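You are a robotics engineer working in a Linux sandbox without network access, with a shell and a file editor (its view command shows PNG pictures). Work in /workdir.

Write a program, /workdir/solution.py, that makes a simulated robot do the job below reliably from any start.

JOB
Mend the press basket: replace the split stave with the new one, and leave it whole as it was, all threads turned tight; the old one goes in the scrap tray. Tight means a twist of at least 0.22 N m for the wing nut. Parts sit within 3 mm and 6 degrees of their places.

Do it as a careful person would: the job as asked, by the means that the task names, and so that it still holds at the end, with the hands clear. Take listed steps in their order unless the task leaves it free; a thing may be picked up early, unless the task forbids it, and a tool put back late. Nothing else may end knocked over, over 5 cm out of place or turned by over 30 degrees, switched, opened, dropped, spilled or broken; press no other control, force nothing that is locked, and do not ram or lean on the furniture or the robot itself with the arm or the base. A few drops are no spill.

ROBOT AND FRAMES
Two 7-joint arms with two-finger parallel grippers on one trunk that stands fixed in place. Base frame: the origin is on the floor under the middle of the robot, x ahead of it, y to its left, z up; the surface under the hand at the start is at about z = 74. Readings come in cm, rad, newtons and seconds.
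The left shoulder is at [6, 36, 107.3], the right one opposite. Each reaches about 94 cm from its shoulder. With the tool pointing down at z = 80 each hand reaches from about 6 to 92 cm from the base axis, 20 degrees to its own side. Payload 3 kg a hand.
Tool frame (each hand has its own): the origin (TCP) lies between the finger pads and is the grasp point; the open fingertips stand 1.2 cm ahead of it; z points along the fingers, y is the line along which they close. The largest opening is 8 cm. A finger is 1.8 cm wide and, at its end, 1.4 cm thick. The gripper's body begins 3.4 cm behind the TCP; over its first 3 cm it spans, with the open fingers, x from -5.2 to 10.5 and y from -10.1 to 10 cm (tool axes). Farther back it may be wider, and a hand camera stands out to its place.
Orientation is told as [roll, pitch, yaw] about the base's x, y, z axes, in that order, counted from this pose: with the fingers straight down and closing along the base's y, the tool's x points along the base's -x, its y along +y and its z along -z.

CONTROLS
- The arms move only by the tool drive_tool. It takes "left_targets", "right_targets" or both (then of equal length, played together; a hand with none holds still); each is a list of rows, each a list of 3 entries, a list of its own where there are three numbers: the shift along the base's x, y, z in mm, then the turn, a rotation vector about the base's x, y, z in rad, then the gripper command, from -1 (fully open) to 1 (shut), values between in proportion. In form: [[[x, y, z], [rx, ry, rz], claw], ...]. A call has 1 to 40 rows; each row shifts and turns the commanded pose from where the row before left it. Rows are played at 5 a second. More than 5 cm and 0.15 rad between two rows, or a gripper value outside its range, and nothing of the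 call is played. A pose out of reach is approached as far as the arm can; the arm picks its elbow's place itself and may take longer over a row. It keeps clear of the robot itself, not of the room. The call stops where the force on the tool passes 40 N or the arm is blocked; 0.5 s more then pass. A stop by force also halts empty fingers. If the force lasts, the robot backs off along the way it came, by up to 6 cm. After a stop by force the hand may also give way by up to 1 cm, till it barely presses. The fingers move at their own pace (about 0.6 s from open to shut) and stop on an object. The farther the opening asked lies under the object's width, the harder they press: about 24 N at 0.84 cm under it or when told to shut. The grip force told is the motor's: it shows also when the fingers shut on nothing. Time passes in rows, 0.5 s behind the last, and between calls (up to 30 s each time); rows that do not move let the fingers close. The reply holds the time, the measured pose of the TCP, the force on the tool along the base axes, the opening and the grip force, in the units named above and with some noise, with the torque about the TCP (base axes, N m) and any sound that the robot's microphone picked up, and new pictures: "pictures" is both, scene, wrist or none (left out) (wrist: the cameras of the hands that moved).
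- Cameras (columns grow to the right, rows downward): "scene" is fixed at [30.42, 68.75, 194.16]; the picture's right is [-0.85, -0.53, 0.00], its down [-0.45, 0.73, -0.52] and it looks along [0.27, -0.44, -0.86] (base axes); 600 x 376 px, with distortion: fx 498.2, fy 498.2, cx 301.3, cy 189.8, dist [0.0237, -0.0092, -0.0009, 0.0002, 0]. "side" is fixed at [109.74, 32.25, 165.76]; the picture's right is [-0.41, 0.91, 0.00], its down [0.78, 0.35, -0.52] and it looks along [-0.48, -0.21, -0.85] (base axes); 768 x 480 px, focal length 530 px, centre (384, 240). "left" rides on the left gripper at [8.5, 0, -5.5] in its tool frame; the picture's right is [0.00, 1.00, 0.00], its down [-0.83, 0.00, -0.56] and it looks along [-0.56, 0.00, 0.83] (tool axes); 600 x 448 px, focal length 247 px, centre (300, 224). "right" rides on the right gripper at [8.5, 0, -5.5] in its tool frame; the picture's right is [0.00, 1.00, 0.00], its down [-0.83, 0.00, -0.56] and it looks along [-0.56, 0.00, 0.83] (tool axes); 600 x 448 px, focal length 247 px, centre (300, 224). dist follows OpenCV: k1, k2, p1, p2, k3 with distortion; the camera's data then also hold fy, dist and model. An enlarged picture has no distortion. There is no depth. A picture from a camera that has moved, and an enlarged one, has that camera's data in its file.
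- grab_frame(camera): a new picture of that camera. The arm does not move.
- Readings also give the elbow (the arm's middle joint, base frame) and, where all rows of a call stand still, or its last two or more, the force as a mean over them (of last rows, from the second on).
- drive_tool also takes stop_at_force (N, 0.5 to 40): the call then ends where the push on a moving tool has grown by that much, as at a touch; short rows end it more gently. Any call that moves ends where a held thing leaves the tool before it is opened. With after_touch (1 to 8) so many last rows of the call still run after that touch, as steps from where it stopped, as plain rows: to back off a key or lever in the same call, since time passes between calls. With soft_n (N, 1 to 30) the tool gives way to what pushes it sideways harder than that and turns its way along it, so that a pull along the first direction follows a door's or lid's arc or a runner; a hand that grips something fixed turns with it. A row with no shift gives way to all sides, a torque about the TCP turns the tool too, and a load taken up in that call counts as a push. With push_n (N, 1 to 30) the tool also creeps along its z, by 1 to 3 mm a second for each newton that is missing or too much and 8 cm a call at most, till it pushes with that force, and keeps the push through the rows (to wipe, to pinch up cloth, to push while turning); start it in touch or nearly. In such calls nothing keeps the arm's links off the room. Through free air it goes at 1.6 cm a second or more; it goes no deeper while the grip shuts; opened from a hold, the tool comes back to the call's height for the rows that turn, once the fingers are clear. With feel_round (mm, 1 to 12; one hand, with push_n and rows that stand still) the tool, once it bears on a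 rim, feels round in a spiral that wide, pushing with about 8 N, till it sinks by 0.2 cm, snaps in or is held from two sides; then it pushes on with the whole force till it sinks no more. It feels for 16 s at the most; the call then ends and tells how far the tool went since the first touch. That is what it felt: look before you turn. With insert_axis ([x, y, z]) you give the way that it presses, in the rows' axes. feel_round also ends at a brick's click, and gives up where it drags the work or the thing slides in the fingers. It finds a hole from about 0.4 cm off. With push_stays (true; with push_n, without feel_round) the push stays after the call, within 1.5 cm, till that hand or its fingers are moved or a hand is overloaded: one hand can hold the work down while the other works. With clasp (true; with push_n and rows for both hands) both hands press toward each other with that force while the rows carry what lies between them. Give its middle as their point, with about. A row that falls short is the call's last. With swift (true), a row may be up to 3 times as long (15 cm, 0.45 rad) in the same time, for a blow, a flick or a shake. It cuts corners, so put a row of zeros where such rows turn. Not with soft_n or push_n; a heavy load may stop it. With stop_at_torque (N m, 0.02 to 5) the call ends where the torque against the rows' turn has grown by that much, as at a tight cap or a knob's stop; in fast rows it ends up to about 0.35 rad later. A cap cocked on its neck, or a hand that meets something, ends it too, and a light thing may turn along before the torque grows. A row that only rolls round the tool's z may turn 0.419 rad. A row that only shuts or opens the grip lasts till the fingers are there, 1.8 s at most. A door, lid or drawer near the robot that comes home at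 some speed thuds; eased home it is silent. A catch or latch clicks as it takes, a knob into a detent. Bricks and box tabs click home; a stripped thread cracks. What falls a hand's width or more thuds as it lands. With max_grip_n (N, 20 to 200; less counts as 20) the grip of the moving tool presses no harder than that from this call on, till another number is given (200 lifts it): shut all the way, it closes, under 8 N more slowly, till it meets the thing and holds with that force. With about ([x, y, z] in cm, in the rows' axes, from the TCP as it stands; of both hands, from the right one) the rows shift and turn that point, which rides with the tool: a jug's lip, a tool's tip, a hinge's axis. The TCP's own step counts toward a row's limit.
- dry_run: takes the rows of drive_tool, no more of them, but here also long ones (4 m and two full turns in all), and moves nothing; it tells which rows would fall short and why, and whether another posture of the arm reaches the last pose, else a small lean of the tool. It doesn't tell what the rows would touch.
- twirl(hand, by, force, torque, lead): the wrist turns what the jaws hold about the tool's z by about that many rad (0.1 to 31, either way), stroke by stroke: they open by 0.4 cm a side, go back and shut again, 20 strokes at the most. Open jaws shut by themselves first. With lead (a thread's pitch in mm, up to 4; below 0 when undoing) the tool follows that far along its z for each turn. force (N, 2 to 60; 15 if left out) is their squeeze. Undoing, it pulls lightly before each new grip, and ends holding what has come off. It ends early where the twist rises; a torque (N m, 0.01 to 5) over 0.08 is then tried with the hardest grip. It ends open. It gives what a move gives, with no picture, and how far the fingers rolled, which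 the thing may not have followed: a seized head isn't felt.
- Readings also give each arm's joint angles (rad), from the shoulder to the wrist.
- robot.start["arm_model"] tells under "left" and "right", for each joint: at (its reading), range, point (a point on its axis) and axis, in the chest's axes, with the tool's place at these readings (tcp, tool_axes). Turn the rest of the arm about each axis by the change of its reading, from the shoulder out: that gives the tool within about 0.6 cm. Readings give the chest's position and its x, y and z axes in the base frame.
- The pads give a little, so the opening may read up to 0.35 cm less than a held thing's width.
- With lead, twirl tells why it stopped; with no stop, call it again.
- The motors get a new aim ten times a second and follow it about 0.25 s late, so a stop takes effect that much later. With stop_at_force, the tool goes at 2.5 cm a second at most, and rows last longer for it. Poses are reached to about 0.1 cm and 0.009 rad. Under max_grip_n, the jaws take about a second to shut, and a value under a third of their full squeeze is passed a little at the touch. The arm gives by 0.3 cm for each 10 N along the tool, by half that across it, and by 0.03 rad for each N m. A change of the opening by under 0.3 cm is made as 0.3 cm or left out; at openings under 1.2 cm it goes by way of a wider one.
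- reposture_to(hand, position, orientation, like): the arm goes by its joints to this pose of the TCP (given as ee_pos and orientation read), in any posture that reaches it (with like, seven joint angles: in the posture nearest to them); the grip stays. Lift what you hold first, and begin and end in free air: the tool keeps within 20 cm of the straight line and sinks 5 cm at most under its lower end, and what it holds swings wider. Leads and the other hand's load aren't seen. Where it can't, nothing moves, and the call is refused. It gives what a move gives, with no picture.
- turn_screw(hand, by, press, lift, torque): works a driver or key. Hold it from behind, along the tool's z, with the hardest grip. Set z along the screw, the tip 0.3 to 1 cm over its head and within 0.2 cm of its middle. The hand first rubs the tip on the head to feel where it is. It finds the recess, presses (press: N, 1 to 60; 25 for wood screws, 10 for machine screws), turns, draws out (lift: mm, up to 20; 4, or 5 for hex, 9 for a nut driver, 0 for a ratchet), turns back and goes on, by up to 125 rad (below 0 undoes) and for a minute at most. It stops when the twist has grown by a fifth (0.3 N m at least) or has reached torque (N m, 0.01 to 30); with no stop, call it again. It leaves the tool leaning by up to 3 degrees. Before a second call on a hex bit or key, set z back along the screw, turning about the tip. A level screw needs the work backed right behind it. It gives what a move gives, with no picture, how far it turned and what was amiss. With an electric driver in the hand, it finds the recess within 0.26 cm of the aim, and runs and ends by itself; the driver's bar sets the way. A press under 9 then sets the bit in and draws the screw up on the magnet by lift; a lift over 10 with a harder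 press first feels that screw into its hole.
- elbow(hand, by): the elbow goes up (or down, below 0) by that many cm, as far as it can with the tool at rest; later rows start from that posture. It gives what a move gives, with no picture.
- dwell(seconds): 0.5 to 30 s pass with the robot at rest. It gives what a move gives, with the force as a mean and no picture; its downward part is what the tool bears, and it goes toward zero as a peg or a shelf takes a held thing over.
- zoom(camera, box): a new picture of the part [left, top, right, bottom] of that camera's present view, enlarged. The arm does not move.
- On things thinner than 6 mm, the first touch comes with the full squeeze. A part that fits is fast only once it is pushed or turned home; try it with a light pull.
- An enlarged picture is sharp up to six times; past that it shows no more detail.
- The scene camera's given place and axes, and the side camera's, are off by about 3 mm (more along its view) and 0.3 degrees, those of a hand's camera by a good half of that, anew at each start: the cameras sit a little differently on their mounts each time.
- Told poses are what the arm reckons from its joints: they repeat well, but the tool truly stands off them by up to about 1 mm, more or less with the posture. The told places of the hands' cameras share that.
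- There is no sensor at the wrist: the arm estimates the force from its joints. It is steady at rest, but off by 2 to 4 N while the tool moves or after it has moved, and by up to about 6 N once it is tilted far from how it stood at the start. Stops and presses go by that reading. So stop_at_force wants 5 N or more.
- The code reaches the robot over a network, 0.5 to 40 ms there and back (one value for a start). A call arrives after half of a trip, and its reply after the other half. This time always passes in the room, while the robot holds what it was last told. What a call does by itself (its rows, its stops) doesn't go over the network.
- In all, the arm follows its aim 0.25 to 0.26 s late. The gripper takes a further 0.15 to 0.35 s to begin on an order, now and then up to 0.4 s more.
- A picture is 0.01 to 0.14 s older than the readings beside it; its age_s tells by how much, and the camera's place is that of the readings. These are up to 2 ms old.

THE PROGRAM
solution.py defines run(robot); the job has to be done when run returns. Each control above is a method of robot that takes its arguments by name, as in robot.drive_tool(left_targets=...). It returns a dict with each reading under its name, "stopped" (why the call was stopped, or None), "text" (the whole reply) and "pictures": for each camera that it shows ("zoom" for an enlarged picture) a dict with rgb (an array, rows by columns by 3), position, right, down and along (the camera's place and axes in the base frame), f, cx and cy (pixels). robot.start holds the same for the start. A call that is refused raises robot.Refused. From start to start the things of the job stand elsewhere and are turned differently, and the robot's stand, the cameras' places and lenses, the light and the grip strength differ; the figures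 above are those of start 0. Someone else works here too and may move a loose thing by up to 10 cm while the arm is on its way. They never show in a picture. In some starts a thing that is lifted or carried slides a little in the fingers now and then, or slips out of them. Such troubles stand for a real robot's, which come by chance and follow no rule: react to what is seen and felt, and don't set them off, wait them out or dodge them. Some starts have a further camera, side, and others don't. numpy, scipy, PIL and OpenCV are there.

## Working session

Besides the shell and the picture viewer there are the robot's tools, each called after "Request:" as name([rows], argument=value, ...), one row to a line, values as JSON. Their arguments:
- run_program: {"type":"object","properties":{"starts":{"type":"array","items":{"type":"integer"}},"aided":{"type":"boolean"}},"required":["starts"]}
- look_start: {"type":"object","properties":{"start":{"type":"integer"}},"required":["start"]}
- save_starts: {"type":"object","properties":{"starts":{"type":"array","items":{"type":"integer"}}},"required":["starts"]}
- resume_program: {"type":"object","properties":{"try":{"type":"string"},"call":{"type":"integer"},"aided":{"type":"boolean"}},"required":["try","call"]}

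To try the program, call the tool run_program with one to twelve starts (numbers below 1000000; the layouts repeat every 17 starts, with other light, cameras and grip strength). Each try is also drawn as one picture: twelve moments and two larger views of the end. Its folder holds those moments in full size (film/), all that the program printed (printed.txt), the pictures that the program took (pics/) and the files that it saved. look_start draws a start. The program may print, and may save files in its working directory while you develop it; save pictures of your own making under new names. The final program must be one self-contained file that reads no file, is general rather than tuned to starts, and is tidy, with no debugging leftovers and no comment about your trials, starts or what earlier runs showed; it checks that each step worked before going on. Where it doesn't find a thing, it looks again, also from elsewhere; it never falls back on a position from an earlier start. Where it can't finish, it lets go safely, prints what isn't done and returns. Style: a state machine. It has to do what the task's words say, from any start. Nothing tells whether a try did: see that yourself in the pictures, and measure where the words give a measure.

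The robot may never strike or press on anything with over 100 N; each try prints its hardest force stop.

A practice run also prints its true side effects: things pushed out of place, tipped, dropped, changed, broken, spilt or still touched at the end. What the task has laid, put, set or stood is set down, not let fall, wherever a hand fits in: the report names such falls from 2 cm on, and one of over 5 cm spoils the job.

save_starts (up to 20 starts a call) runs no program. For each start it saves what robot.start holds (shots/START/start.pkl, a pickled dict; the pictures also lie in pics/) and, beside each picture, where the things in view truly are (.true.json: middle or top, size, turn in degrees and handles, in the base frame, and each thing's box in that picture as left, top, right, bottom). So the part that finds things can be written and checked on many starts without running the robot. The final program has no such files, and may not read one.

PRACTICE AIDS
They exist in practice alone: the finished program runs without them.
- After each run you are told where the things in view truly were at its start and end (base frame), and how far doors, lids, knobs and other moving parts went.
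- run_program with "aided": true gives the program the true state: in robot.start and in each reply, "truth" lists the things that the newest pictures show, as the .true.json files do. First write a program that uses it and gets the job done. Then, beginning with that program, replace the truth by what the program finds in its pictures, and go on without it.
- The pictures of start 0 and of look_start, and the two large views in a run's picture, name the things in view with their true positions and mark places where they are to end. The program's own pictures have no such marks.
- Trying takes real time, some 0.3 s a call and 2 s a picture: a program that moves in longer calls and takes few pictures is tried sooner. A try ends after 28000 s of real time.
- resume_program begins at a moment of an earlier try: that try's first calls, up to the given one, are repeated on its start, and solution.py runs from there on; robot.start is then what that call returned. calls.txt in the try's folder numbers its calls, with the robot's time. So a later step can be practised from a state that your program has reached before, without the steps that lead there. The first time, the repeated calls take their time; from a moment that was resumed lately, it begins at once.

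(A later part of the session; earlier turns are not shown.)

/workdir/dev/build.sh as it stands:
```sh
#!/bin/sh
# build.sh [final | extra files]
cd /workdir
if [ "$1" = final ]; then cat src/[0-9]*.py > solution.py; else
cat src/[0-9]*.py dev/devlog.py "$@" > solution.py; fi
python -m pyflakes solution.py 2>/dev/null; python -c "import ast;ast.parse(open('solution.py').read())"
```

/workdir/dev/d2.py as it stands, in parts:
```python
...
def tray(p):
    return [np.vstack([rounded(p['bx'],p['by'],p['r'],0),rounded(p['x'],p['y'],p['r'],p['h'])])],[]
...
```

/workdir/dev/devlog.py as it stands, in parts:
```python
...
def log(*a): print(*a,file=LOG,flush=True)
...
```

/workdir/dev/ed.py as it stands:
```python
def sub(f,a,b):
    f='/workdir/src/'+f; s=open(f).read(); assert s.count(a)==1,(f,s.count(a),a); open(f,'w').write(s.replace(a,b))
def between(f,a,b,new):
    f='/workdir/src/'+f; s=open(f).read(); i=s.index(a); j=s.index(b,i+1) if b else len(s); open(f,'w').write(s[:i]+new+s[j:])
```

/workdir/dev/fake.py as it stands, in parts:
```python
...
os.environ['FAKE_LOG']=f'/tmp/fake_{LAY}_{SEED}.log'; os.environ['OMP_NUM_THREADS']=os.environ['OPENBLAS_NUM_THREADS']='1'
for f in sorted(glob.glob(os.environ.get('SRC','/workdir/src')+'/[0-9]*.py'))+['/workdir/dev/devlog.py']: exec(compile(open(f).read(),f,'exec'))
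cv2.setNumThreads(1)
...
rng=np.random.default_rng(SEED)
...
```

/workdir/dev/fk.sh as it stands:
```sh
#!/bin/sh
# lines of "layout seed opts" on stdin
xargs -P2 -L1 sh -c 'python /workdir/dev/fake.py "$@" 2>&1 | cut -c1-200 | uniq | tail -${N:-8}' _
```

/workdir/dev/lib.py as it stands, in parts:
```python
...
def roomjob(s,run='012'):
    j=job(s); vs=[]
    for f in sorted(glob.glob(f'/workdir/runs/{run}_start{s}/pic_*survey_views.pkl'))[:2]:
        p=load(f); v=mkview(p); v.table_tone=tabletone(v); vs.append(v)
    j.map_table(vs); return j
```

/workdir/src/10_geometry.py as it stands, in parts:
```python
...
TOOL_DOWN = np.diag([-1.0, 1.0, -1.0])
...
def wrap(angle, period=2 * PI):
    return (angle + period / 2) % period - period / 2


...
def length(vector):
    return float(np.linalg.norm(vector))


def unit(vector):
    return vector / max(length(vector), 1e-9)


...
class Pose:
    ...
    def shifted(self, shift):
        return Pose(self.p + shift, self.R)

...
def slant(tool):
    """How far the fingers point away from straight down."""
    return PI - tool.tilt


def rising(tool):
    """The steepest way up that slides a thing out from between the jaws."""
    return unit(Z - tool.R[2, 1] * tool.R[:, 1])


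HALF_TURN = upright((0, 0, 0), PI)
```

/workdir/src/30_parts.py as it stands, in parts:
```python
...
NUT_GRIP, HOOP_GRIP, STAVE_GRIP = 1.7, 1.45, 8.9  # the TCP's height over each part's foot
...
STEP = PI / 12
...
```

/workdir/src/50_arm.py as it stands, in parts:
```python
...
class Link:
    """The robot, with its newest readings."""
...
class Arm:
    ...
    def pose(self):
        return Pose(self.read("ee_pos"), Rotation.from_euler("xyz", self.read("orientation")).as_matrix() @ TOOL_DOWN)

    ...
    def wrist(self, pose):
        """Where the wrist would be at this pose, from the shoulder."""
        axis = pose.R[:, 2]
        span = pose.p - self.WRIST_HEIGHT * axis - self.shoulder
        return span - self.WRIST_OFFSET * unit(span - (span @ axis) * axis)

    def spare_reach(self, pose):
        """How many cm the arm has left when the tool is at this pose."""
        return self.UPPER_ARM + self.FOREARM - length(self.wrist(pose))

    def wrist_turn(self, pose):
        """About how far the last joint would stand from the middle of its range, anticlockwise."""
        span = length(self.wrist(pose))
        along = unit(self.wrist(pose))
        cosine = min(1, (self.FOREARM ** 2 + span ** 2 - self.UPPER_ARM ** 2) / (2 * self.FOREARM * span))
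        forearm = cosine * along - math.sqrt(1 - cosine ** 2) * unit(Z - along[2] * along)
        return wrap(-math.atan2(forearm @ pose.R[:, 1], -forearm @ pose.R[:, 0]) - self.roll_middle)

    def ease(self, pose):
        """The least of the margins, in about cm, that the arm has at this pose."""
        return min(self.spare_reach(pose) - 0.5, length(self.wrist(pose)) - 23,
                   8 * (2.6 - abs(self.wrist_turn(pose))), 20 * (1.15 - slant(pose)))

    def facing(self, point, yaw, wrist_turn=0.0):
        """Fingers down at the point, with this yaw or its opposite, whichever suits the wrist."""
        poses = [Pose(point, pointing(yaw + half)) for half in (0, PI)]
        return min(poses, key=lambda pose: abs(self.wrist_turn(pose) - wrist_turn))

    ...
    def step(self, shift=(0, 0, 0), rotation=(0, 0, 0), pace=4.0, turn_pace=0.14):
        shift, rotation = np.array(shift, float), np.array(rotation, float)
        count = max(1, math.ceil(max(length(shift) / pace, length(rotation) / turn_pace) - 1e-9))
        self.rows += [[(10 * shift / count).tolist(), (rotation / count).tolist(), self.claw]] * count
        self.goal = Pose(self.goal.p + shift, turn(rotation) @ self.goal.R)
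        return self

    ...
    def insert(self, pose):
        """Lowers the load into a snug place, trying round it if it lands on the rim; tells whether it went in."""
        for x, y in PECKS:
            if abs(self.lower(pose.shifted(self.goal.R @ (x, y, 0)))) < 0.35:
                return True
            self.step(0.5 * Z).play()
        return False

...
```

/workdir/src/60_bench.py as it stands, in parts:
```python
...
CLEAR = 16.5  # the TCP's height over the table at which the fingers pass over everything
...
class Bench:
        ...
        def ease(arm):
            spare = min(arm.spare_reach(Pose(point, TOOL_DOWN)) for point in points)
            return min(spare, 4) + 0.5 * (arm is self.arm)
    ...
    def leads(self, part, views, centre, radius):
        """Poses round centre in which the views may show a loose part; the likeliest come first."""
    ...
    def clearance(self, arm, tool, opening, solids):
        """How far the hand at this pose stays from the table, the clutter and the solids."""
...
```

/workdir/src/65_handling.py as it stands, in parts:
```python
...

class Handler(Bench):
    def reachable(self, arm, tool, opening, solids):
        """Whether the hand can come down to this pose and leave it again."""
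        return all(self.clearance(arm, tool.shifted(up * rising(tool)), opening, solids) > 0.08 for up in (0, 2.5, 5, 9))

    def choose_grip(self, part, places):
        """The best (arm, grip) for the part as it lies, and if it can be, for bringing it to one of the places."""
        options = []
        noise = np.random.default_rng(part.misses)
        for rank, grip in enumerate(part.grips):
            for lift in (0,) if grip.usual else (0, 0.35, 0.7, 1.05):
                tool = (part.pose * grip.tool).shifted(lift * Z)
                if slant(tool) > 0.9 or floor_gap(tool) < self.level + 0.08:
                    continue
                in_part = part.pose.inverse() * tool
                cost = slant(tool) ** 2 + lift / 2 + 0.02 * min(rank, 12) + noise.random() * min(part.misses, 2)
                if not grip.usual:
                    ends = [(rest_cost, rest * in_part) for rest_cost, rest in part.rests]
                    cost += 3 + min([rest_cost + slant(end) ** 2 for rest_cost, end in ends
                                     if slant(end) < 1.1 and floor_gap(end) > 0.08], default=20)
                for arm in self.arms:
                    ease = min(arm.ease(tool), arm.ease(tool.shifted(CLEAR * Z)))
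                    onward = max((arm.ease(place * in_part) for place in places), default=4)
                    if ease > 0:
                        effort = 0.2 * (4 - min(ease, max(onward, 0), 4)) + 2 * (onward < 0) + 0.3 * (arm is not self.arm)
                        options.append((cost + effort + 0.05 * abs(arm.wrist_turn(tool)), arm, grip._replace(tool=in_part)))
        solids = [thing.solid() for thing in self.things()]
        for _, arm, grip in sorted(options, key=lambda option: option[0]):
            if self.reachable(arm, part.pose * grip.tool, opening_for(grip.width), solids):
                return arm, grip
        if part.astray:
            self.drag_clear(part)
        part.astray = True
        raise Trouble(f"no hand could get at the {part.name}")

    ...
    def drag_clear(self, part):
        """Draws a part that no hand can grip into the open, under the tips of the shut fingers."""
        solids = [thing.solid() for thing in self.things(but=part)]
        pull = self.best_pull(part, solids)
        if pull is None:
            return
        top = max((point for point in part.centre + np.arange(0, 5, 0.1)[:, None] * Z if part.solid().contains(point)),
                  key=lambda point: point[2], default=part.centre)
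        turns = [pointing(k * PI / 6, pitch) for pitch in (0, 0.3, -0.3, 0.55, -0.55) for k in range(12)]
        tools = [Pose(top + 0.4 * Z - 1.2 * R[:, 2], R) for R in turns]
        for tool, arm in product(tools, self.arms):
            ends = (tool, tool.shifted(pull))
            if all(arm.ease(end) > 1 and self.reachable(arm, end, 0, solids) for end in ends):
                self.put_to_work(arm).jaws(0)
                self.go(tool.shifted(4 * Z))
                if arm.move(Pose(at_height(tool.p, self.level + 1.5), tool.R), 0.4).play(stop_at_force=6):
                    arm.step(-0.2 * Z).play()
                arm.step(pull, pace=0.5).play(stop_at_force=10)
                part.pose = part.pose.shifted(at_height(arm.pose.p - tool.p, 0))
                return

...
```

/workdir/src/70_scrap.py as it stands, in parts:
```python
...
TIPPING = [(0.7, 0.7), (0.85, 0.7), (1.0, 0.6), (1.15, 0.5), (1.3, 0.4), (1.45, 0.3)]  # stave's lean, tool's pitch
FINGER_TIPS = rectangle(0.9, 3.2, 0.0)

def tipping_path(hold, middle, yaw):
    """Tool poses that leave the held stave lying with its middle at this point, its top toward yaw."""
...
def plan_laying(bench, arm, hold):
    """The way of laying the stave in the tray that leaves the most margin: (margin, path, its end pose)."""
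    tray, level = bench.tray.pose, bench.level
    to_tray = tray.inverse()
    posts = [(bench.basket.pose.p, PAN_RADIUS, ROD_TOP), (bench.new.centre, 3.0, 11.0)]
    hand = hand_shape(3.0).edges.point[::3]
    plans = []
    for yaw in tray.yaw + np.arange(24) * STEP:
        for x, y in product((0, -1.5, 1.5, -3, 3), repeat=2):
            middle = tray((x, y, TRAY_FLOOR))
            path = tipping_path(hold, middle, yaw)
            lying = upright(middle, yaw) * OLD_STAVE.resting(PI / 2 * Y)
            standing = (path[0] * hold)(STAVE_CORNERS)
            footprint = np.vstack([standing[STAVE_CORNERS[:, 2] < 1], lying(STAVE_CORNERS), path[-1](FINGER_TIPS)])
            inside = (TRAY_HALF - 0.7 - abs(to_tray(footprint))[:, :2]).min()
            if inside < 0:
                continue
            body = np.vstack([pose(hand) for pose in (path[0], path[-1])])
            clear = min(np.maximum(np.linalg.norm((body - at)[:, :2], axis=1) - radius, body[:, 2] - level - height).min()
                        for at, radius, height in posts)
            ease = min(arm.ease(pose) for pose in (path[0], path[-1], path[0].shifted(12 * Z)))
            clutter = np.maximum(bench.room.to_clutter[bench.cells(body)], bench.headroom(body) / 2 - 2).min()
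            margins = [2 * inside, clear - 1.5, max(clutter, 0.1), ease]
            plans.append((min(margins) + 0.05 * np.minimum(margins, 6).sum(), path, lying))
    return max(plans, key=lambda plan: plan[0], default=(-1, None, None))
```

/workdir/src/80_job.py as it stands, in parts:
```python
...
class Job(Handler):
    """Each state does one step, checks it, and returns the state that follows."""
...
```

```bash
cd /workdir && cat > /tmp/e7.py <<'EOF'
import sys; sys.path.insert(0,'/workdir/dev')
from ed import *
f='65_handling.py'
between(f,"class Handler","    def choose_grip",'''def ease_from_above(arm, tool):
    return min(arm.ease(tool), arm.ease(tool.shifted(CLEAR * Z)))


class Handler(Bench):
    def reachable(self, arm, tool, opening, solids, margin=0.08):
        """Whether the hand has room to come down to this pose and to leave it again."""
        return all(self.clearance(arm, tool.shifted(up * rising(tool)), opening, solids) > margin for up in (0, 2.5, 5, 9))

''')
sub(f,"                    ease = min(arm.ease(tool), arm.ease(tool.shifted(CLEAR * Z)))\n                    onward","                    ease = ease_from_above(arm, tool)\n                    onward")
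sub(f,"                ease = min(arm.ease(tool), arm.ease(tool.shifted(CLEAR * Z)))\n","                ease = ease_from_above(arm, tool)\n")
sub(f,"for tool, arm in product(tools, self.arms):","for margin, tool, arm in product((0.8, 0.08), tools, self.arms):")
sub(f,"if all(arm.ease(end) > 1 and self.reachable(arm, end, 0, solids) for end in ends):","if all(ease_from_above(arm, end) > 1 and self.reachable(arm, end, 0, solids, margin) for end in ends):")
EOF
python /tmp/e7.py; dev/build.sh; N=7 dev/fk.sh <<'EOF'
6 2 slip=nut1:1:x,nut0:2:z
1 2 slip=old:1:hug,nut1:2:hug
0 3 slip=nut0:1:z,nut1:1:x,old:1:x,new:1:y
2 3 slip=hoop:1:up,old:1:y,new:1:x,nut1:2:z
4 3 slip=nut1:1:x,old:1:y,new:1:y,hoop:2:up
8 3 slip=nut1:1:z,old:1:x,new:1:x,nut0:2:x
12 3 slip=nut0:1:x,old:1:x,new:1:hug,nut0:3:x
13 3 slip=nut0:1:hug,old:1:tray,new:1:y
14 3 slip=nut1:1:x,old:1:y,new:1:x
15 3 slip=hoop:1:up,old:1:x,new:1:y,nut1:2:x
16 3 slip=nut0:1:z,old:1:hug,new:1:x
10 3 slip=nut0:2:z,old:1:y,new:1:y
EOF
```

```text
park_nut: the wing nut slipped out of the fingers
perch_nut: the wing nut slipped out of the fingers
CONTACT fingers on nut0 394
perch_nut: no hand could get at the wing nut
RESULT 6 2 {'slip': 'nut1:1:x,nut0:2:z'} OK sim 755 real 58
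scrap_stave: the split stave slipped out of the fingers
CONTACT fingers on old 289
scrap_stave: no hand could get at the split stave
perch_nut: the wing nut slipped out of the fingers
CONTACT fingers on nut1 439
perch_nut: no hand could get at the wing nut
RESULT 1 2 {'slip': 'old:1:hug,nut1:2:hug'} OK sim 714 real 79
park_nut: the wing nut slipped out of the fingers
CONTACT fingers on nut0 249
park_nut: no hand could get at the wing nut
scrap_stave: the split stave slipped out of the fingers
set_new_stave: the new stave slipped out of the fingers
RESULT 0 3 {'slip': 'nut0:1:z,nut1:1:x,old:1:x,new:1:y'} OK sim 800 real 78
park_hoop: the hoop slipped out of the fingers
scrap_stave: the split stave slipped out of the fingers
set_new_stave: the new stave slipped out of the fingers
perch_nut: the wing nut slipped out of the fingers
RESULT 2 3 {'slip': 'hoop:1:up,old:1:y,new:1:x,nut1:2:z'} OK sim 786 real 77
park_nut: no hand could get at the wing nut
scrap_stave: the split stave slipped out of the fingers
CONTACT fingers on old 312
scrap_stave: no hand could get at the split stave
set_new_stave: the new stave slipped out of the fingers
seat_hoop: the hoop slipped out of the fingers
RESULT 4 3 {'slip': 'nut1:1:x,old:1:y,new:1:y,hoop:2:up'} OK sim 738 real 97
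CONTACT fingers on old 333
scrap_stave: no hand could get at the split stave
CONTACT fingers on old 356
scrap_stave: no hand could get at the split stave
set_new_stave: the new stave slipped out of the fingers
perch_nut: the wing nut slipped out of the fingers
RESULT 8 3 {'slip': 'nut1:1:z,old:1:x,new:1:x,nut0:2:x'} OK sim 888 real 140
scrap_stave: the split stave slipped out of the fingers
CONTACT fingers on tray 353
set_new_stave: the new stave slipped out of the fingers
CONTACT fingers on pan 395
set_new_stave: no hand could get at the new stave
perch_nut: the wing nut slipped out of the fingers
RESULT 12 3 {'slip': 'nut0:1:x,old:1:x,new:1:hug,nut0:3:x'} OK sim 779 real 102
park_nut: the wing nut slipped out of the fingers
CONTACT fingers on nut0 224
park_nut: no hand could get at the wing nut
scrap_stave: the split stave slipped out of the fingers
scrap_stave: the split stave is not to be seen
set_new_stave: the new stave slipped out of the fingers
RESULT 13 3 {'slip': 'nut0:1:hug,old:1:tray,new:1:y'} OK sim 724 real 108
perch_nut: the left arm fell short of its pose
REACH left 612 [65.51, 31.02, 85.22] [12.48, -2.9]
perch_nut: the left arm fell short of its pose
REACH left 640 [65.51, 31.01, 85.0] [12.46, -2.9]
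perch_nut: the left arm fell short of its pose
Not done: not both wing nuts are tight
RESULT 14 3 {'slip': 'nut1:1:x,old:1:y,new:1:x'} FAIL [False, False, True, True, np.True_] sim 649 real 102
recover: the left arm fell short of its pose
REACH left 556 [50.57, 29.62, 86.22] [28.36, -2.9]
recover: the left arm fell short of its pose
Not done: not both wing nuts are tight
REACH left 557 [50.57, 29.62, 88.17] [28.33, -2.92]
withdraw: the left arm fell short of its pose
RESULT 15 3 {'slip': 'hoop:1:up,old:1:x,new:1:y,nut1:2:x'} FAIL [False, False, True, True, np.True_] sim 558 real 65
park_nut: the wing nut slipped out of the fingers
scrap_stave: the split stave slipped out of the fingers
CONTACT fingers on old 309
scrap_stave: no hand could get at the split stave
set_new_stave: the new stave slipped out of the fingers
RESULT 16 3 {'slip': 'nut0:1:z,old:1:hug,new:1:x'} OK sim 731 real 81
scrap_stave: the split stave slipped out of the fingers
CONTACT fingers on tray 347
set_new_stave: the new stave slipped out of the fingers
perch_nut: the wing nut slipped out of the fingers
RESULT 10 3 {'slip': 'nut0:2:z,old:1:y,new:1:y'} OK sim 792 real 78
```

```bash
cd /workdir && for l in 14_3 15_3; do grep -B14 -m1 "out of reach" /tmp/fake_$l.log | grep -v "look\|^      fit_about\|likely" | cut -c1-170; echo; done; grep -B6 -m1 "fingers on tray" /tmp/fake_10_3.log | cut -c1-170;  grep -B6 -m1 "fingers on pan" /tmp/fake_12_3.log | cut -c1-170; grep FAKE /tmp/fake_12_3.log
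```

```text
      fit_any_way inspect [67.21, 31.0, 74.94] yaw -89.9 tilt 90.3 sup 0.88 n 558  0.9s
      -> choose_grip [left; grip([0.0, 0.7, 1.7] yaw -90.0 tilt 120.0 w4.2 usual False)]  0.0s
#264 l t 447.9 [65.51, 31.01, 85.28] [-0.003, -0.529, 2.41] F [0, 0, 0] T 0 w 8.0 q7 0   ['out of reach']

      fit_any_way inspect [52.26, 29.45, 74.94] yaw -95.7 tilt 90.4 sup 0.88 n 551  0.9s
      -> choose_grip [left; grip([-0.0, 0.7, 1.69] yaw -90.0 tilt 120.0 w4.2 usual False)]  0.0s
#294 l t 522.4 [50.57, 29.62, 84.72] [0.0, -0.531, 2.038] F [0, 0, 0] T 0 w 8.0 q7 0   
#295 l t 523.1 [50.57, 29.62, 84.72] [0.0, -0.531, 2.038] F [0, 0, 0] T 0 w 8.0 q7 0   ['out of reach']

#182 r t 342.3 [71.48, -23.62, 79.79] [0.01, 0.004, 2.637] F [0, 0, 0] T 0 w 1.15 q7 0   
#183 look check_hold f 247 []
      fit_about refit [79.27, -27.93, 79.77] yaw 78.6 tilt 89.9 sup 1.00 n 48  0.0s
      -> check_hold True ([8.9, 0.01, 0.06], [0.009, 1.566, 0.012]) 0.2s
#184 r t 343.0 [71.47, -23.61, 79.79] [0.013, 0.005, 2.637] F [0, 0, 0] T 0 w 1.15 q7 0   
#185 r t 344.9 [71.47, -23.61, 76.59] [0.013, 0.005, 2.637] F [0, 0, 0] T 0 w 1.15 q7 0 {'stop_at_force': 8}  
#186 r t 346.6 [71.47, -23.61, 75.78] [0.013, 0.005, 2.637] F [0, 0, 0] T 0 w 1.15 q7 0 {'stop_at_force': 6} stopped: the force (fingers on tray) 
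      fit_about leads [38.9, 20.85, 75.42] yaw 123.8 tilt 90.0 sup 0.96 n 292  0.0s
      fit_about leads [38.9, 20.85, 75.42] yaw 126.0 tilt 90.0 sup 0.95 n 292  0.0s
      fit_about leads [49.12, 22.66, 85.03] yaw -155.9 tilt 12.5 sup 0.23 n 121  0.0s
      fit_about leads [45.69, 24.02, 85.19] yaw -26.9 tilt 1.6 sup 0.20 n 172  0.0s
      fit_any_way inspect [38.9, 20.85, 75.42] yaw 133.2 tilt 90.0 sup 0.95 n 292  0.9s
#218 l t 391.6 [42.94, 23.84, 82.2] [0.0, -0.3, -1.047] F [0, 0, 0] T 0 w 0.0 q7 0   
#219 l t 394.9 [42.93, 23.85, 77.0] [0.0, -0.3, -1.048] F [0, 0, 0] T 0 w 0.0 q7 0 {'stop_at_force': 6} stopped: the force (fingers on pan) 
FAKE slip nut0 [49.22, 2.0, 74.9] yaw -62.6 tilt 90.0
FAKE slip old [37.48, 11.31, 74.6] yaw -33.0 tilt 90.0
FAKE slip new [47.33, 26.21, 75.35] yaw -147.4 tilt 90.0
FAKE slip nut0 [48.2, 41.82, 74.9] yaw 49.2 tilt 90.0
```

```bash
cd /workdir && cat > /tmp/e8.py <<'EOF'
import sys; sys.path.insert(0,'/workdir/dev')
from ed import *
sub('50_arm.py',"8 * (2.6 - abs(self.wrist_turn(pose)))","8 * (2.6 - 0.7 * slant(pose) - abs(self.wrist_turn(pose)))")
EOF
python /tmp/e8.py; cat > /tmp/m.py <<'EOF'
import sys; sys.path.insert(0,'/workdir/dev')
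from lib import *
for s in range(4,16):
    j=roomjob(s); t=time.time(); print(s,[round(float(plan_laying(j,a,Pose(STAVE_GRIP*Z,TOOL_DOWN))[0]),1) for a in j.arms],round(time.time()-t,1),end='; ')
EOF
python /tmp/m.py; N=3 dev/fk.sh <<'EOF'
14 3 slip=nut1:1:x,old:1:y,new:1:x
15 3 slip=hoop:1:up,old:1:x,new:1:y,nut1:2:x
3 4 slip=nut0:1:x,old:1:y,new:1:x,nut1:2:x
7 4 slip=nut1:1:x,old:1:x,new:1:y,nut0:2:x
11 4 slip=nut0:1:x,old:1:x,new:1:x,nut1:2:z
1 4 slip=nut1:1:x,old:1:y,new:1:y,nut0:2:x
4 4 slip=nut0:1:x,old:1:x,new:1:x,nut1:2:x
12 4 slip=nut1:1:x,old:1:y,new:1:x,nut0:2:z
EOF
```

```text
4 [0.4, 4.0] 0.4; 5 [-3.1, 4.3] 0.4; 6 [-15.6, 2.5] 0.4; 7 [-0.0, 4.3] 0.4; 8 [-3.0, 3.1] 0.4; 9 [0.2, 4.6] 0.4; 10 [-6.5, 3.2] 0.4; 11 [-4.7, 4.7] 0.4; 12 [1.1, 4.7] 0.4; 13 [-7.5, -0.2] 0.4; 14 [-10.5, 1.0] 0.4; 15 [-6.3, 1.1] 0.4; scrap_stave: the split stave slipped out of the fingers
set_new_stave: the new stave slipped out of the fingers
RESULT 14 3 {'slip': 'nut1:1:x,old:1:y,new:1:x'} OK sim 695 real 60
CONTACT fingers on nut1 493
perch_nut: no hand could get at the wing nut
RESULT 15 3 {'slip': 'hoop:1:up,old:1:x,new:1:y,nut1:2:x'} OK sim 779 real 71
CONTACT fingers on nut1 513
perch_nut: no hand could get at the wing nut
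RESULT 3 4 {'slip': 'nut0:1:x,old:1:y,new:1:x,nut1:2:x'} OK sim 801 real 74
CONTACT fingers on tray 355
set_new_stave: the new stave slipped out of the fingers
RESULT 7 4 {'slip': 'nut1:1:x,old:1:x,new:1:y,nut0:2:x'} OK sim 752 real 69
perch_nut: the wing nut slipped out of the fingers
BUMP hand on card 644 [58.94, 29.86, 79.14] 0.5
RESULT 1 4 {'slip': 'nut1:1:x,old:1:y,new:1:y,nut0:2:x'} OK sim 786 real 73
CONTACT fingers on nut1 507
perch_nut: no hand could get at the wing nut
RESULT 11 4 {'slip': 'nut0:1:x,old:1:x,new:1:x,nut1:2:z'} OK sim 816 real 94
set_new_stave: the new stave slipped out of the fingers
perch_nut: the wing nut slipped out of the fingers
RESULT 4 4 {'slip': 'nut0:1:x,old:1:x,new:1:x,nut1:2:x'} OK sim 732 real 58
set_new_stave: the new stave slipped out of the fingers
perch_nut: the wing nut slipped out of the fingers
RESULT 12 4 {'slip': 'nut1:1:x,old:1:y,new:1:x,nut0:2:z'} OK sim 786 real 71
```

```bash
cd /workdir && cat > /tmp/e9.py <<'EOF'
import sys; sys.path.insert(0,'/workdir/dev')
from ed import *
f='50_arm.py'
between(f,"    def wrist_turn(","    def facing(",'''    def forearm(self, pose):
        """The forearm's direction in the tool's frame, with the elbow up."""
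        span = length(self.wrist(pose))
        along = unit(self.wrist(pose))
        cosine = min(1, (self.FOREARM ** 2 + span ** 2 - self.UPPER_ARM ** 2) / (2 * self.FOREARM * span))
        return (cosine * along - math.sqrt(1 - cosine ** 2) * unit(Z - along[2] * along)) @ pose.R

    def wrist_turn(self, pose):
        """About how far the last joint would stand from the middle of its range, anticlockwise."""
        x, y, _ = self.forearm(pose)
        return wrap(-math.atan2(y, -x) - self.roll_middle)

    def ease(self, pose):
        """The least of the margins, in about cm, that the arm has at this pose."""
        turn_range = 3.0 - 0.37 / max(length(self.forearm(pose)[:2]), 0.1)  # less sure where the wrist is straight
        return min(self.spare_reach(pose) - 0.5, length(self.wrist(pose)) - 23,
                   8 * (turn_range - abs(self.wrist_turn(pose))), 20 * (1.15 - slant(pose)))

''')
f='70_scrap.py'
sub(f,'''    for yaw in tray.yaw + np.arange(24) * STEP:
''','''    for (roll, cap), yaw in product(CAMERA_SIDES, tray.yaw + np.arange(24) * STEP):
''')
sub(f,"path = tipping_path(hold, middle, yaw)","path = [pose * roll for pose in tipping_path(roll * hold, middle, yaw)]")
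sub(f,"max(clutter, 0.1), ease]","max(clutter, 0.1), ease, cap]")
sub(f,"FINGER_TIPS = rect","CAMERA_SIDES = [(Pose(), 6.0), (HALF_TURN, 1.8)]  # the camera swings up or down, and the margin that this leaves\nFINGER_TIPS = rect")
EOF
python /tmp/e9.py; cat > /tmp/m.py <<'EOF'
import sys; sys.path.insert(0,'/workdir/dev')
from lib import *
for s in range(4,16):
    j=roomjob(s); t=time.time(); P=[plan_laying(j,a,Pose(STAVE_GRIP*Z,TOOL_DOWN)) for a in j.arms]
    print(s,[(round(float(p[0]),1),'up' if p[1][0].R[2,0]>0 else 'down',round(a.wrist_turn(p[1][0]),1),round(length(a.forearm(p[1][0])[:2]),2)) for p,a in zip(P,j.arms)],round(time.time()-t,1))
EOF
python /tmp/m.py; N=3 dev/fk.sh <<'EOF'
14 3 slip=nut1:1:x,old:1:y,new:1:x
15 3 slip=hoop:1:up,old:1:x,new:1:y,nut1:2:x
13 1
14 1
13 33 jitter=1
14 35 jitter=1
15 36 jitter=1 move=tray
4 37 jitter=1 move=tray
EOF
```

```text
4 [(2.5, 'down', np.float64(-0.2), 0.47), (4.3, 'up', np.float64(0.5), 0.91)] 0.8
5 [(0.8, 'down', np.float64(-0.3), 0.58), (4.6, 'up', np.float64(-0.0), 0.99)] 0.8
6 [(-15.3, 'up', np.float64(2.9), 0.84), (3.7, 'up', np.float64(-1.9), 0.88)] 0.8
7 [(2.6, 'down', np.float64(-0.9), 0.82), (4.6, 'up', np.float64(-0.1), 0.97)] 0.8
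8 [(0.7, 'down', np.float64(-0.3), 0.63), (4.0, 'up', np.float64(-1.9), 0.89)] 0.8
9 [(2.6, 'down', np.float64(0.3), 0.36), (5.0, 'up', np.float64(-1.6), 0.96)] 0.8
10 [(-6.2, 'up', np.float64(2.8), 0.87), (3.5, 'up', np.float64(0.1), 1.0)] 0.8
11 [(-3.1, 'down', np.float64(0.1), 0.71), (5.0, 'up', np.float64(0.1), 0.99)] 0.8
12 [(3.0, 'down', np.float64(-1.2), 0.34), (5.0, 'up', np.float64(-0.2), 0.89)] 0.8
13 [(-7.2, 'up', np.float64(2.7), 0.9), (2.9, 'down', np.float64(0.8), 0.64)] 0.8
14 [(-10.2, 'up', np.float64(3.0), 0.79), (1.3, 'up', np.float64(0.9), 0.76)] 0.8
15 [(-4.6, 'up', np.float64(-3.1), 0.74), (3.9, 'up', np.float64(-2.0), 0.98)] 0.7
scrap_stave: the split stave slipped out of the fingers
set_new_stave: the new stave slipped out of the fingers
RESULT 14 3 {'slip': 'nut1:1:x,old:1:y,new:1:x'} OK sim 704 real 56
CONTACT fingers on nut1 486
perch_nut: no hand could get at the wing nut
RESULT 15 3 {'slip': 'hoop:1:up,old:1:x,new:1:y,nut1:2:x'} OK sim 773 real 69
RESULT 13 1 {} OK sim 550 real 24
RESULT 14 1 {} OK sim 544 real 24
RESULT 13 33 {'jitter': '1'} OK sim 552 real 25
RESULT 14 35 {'jitter': '1'} OK sim 548 real 25
RESULT 15 36 {'jitter': '1', 'move': 'tray'} OK sim 558 real 27
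scrap_stave: the split stave sticks
Not done: the split stave is not in the scrap tray; the new stave is not in the basket; the hoop is not on the basket; not both wing nuts are tight
RESULT 4 37 {'jitter': '1', 'move': 'tray'} FAIL [False, False, False, False, np.False_] sim 492 real 155
```

```bash
cd /workdir && grep -A75 -m1 "== pull_stave" /tmp/fake_4_37.log | grep -v "look\|^      fit_about\|likely\|fit_shape" | cut -c1-150 | head -56; grep -m3 fit_standing /tmp/fake_4_37.log; grep FAKE /tmp/fake_4_37.log
```

```text
== pull_stave
#116 l t 223.4 [73.75, 18.63, 90.42] [-0.0, 0.0, -1.456] F [0, 0, 0] T 0 w 3.85 q7 0   
      best_fit measure_on_basket [73.76, 18.62, 75.01] yaw -83.5 tilt 0.0 sup 0.86 n 61  0.0s
      -> measure_stave [0.86; 0.01]  0.0s
#118 l t 224.3 [73.75, 18.62, 90.42] [0.001, 0.001, -1.457] F [0, 0, 0] T 0 w 3.4 q7 0   
#119 l t 227.6 [73.75, 18.62, 83.91] [0.001, 0.001, -1.457] F [0, 0, 0] T 0 w 3.4 q7 0 {'stop_at_force': 9}  
#120 l t 229.1 [73.75, 18.62, 83.91] [0.001, 0.001, -1.457] F [0, 0, 0] T 0 w 1.15 q7 0   
#121 l t 231.0 [73.75, 18.62, 86.51] [0.001, 0.001, -1.457] F [0, 0, 0] T 0 w 1.15 q7 0 {'stop_at_force': 12}  
== scrap_stave
#122 l t 234.3 [70.38, -6.6, 95.0] [-0.0, 0.0, -0.584] F [0, 0, 0] T 0 w 1.15 q7 0   
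      -> check_hold True ([-0.02, -0.02, 8.92], [0.001, -0.001, 0.0]) 0.1s
#125 l t 236.8 [74.71, -8.97, 85.59] [0.0, -0.699, -0.829] F [0, 0, 0] T 0 w 1.15 q7 0   
#126 l t 239.3 [74.71, -8.97, 81.98] [0.0, -0.699, -0.829] F [0, 0, 0] T 0 w 1.15 q7 0 {'stop_at_force': 6} stopped: the force (old on tray) 
#127 l t 243.0 [72.09, -6.12, 76.82] [0.0, -0.3, -0.829] F [0, 0, 0] T 0 w 1.15 q7 0   
#128 l t 245.9 [72.09, -6.12, 90.82] [0.0, -0.3, -0.829] F [0, 0, 0] T 0 w 2.75 q7 0   
== check_scrap
#129 l t 250.4 [36.0, 45.0, 112.0] [0.0, -0.0, -0.0] F [0, 0, 0] T 0 w 2.75 q7 0   
== calibrate
#130 r t 254.5 [67.7, 10.4, 95.0] [0.0, 0.0, 0.645] F [0, 0, 0] T 0.0 w 8.0 q7 0   
#132 r t 256.2 [67.7, 10.4, 95.0] [0.0, 0.0, 1.945] F [0, 0, 0] T 0.0 w 8.0 q7 0   
#134 r t 258.3 [67.7, 10.4, 95.0] [0.0, 0.0, -0.355] F [0, 0, 0] T 0.0 w 8.0 q7 0   
FAKE moved tray [78.74, -16.12, 74.0] yaw -47.5 tilt 0.0
#136 r t 260.2 [72.91, -11.17, 95.0] [0.0, 0.0, 0.355] F [0, 0, 0] T 0.0 w 8.0 q7 0   
== search_standing scrap tray
#138 r t 261.7 [68.23, -12.9, 108.0] [0.0, 0.0, 0.356] F [0, 0, 0] T 0.0 w 8.0 q7 0   
      fit_standing pick_out [78.81, -16.2, 74.03] yaw 132.6 tilt 0.0 sup 0.94 n 204  0.2s
#140 r t 263.2 [75.92, -16.99, 95.0] [0.0, 0.0, 0.265] F [0, 0, 0] T 0.0 w 8.0 q7 0   
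== scrap_stave
== pick_up split stave
== search_loose split stave
#142 r t 265.9 [52.0, -24.0, 116.0] [0.0, 0.1, 0.0] F [0, 0, 0] T 0.0 w 8.0 q7 0   
#144 l t 268.2 [52.0, 24.0, 116.0] [0.0, 0.1, -0.0] F [0, 0, 0] T 0 w 8.0 q7 0   
      fit_standing pick_out [79.51, 19.28, 74.03] yaw 96.6 tilt 0.0 sup 0.78 n 3204  2.6s
      fit_standing pick_out [75.72, -10.13, 74.04] yaw 132.5 tilt 0.0 sup 0.98 n 396  0.3s
      fit_standing pick_out [83.97, 38.37, 74.78] yaw 74.4 tilt 0.0 sup 0.67 n 500  0.5s
FAKE moved tray [78.74, -16.12, 74.0] yaw -47.5 tilt 0.0
```

```bash
cd /workdir && cat > dev/inject.py <<'EOF'


# ---- development only: lets go of parts on purpose in mid-carry, to practise the recovery
_LAY={0:(70,13),1:(44,3),2:(65,11),3:(68,12),4:(79,18),5:(72,3),6:(74,-4),7:(62,10),8:(71,18),9:(66,5),10:(70,1),11:(60,6),12:(49,14),13:(59,-1),14:(70,7),15:(55,8),16:(71,5)}
_PLAN={4:'new b1',13:'o0 hb new',14:'ho new b0',15:'o1 old hb',16:'old new b1',12:'o0 old new',0:'o1 old hb',1:'old new b0',2:'ho old new',3:'o0 old b0',5:'old new b1',6:'o1 old new hb',
       7:'o0 old new',8:'old new b0',9:'ho old b1',10:'o1 new hb',11:'old new b1'}
_attempt=Job.attempt
def _att(self,step,*a):
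    Link.job=self; self.doing=step.__name__; return _attempt(self,step,*a)
Job.attempt=_att
_plain=Link.call
def _inject(self,control,**k):
    j=Link.job; arm=j.arm; key=arm and arm.side+'_targets'
    if control=='drive_tool' and arm and arm.load and list(k)==[key]:
        if not hasattr(j,'plan'):
            lay=min(_LAY,key=lambda l:length(j.basket.pose.p[:2]-_LAY[l])); j.plan=_PLAN[lay].split(); j.rng=np.random.default_rng(int(j.basket.pose.p[0]*1e4)); log('PLAN',lay,j.plan)
        tag={'park_nut':'o%d'%j.rod,'perch_nut':'b%d'%j.rod,'park_hoop':'ho','seat_hoop':'hb','scrap_stave':'old','set_new_stave':'new'}.get(j.doing)
        rows=k[key]; way=np.cumsum([length(r[0][:2])/10 for r in rows])
        if tag in j.plan and way[-1]>8:
            j.plan.remove(tag); i=int(np.searchsorted(way,j.rng.uniform(.05,.7)*way[-1])); claw=1-(arm.width+1.5)/4
            new=rows[:i]+[[a,b,claw] for a,b,c in rows[i:i+2]]+[[[0,0,0],[0,0,0],claw]]*2+[[[0,0,0],[0,0,0],1.0]]
            log('INJECT',tag,i,len(rows))
            r=dict(_plain(self,control,**{key:new[-40:]})); r['stopped']='stopped: the held thing left the tool'; return r
    return _plain(self,control,**k)
Link.call=_inject
EOF
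sed -i "s#+\['/workdir/dev/devlog.py'\]:#+['/workdir/dev/devlog.py']+['/workdir/dev/inject.py']*('inject' in OPT):#" dev/fake.py
N=6 dev/fk.sh <<'EOF'
2 5 inject=1
13 5 inject=1
EOF
grep -h -A1 "PLAN\|INJECT" /tmp/fake_2_5.log | cut -c1-160; dev/build.sh dev/inject.py
```

```text
park_nut: the wing nut slipped out of the fingers
LET FALL new 7.7
set_new_stave: the new stave slipped out of the fingers
LET FALL hoop 15.1
seat_hoop: the hoop slipped out of the fingers
RESULT 13 5 {'inject': '1'} OK sim 636 real 51
LET FALL hoop 15.1
park_hoop: the hoop slipped out of the fingers
park_hoop: the hoop sticks
Not done: the split stave is not in the scrap tray; the new stave is not in the basket; the hoop is not on the basket; not both wing nuts are tight
RESULT 2 5 {'inject': '1'} FAIL [False, False, False, False, np.False_] sim 421 real 77
PLAN 2 ['ho', 'old', 'new']
#55 l t 105.8 [47.0, -5.0, 79.7] [0.0, 0.0, -0.262] F [0, 0, 0] T 0 w 4.15 q7 0   
--
INJECT ho 4 13
#116 l t 222.6 [66.82, 26.19, 90.5] [-0.0, -0.0, -0.478] F [0, 0, 0] T 0 w 0.0 q7 0   
```

```bash
cd /workdir && rm -rf old/src_v3 && cp -r src old/src_v3
```

```text
(no output)
```

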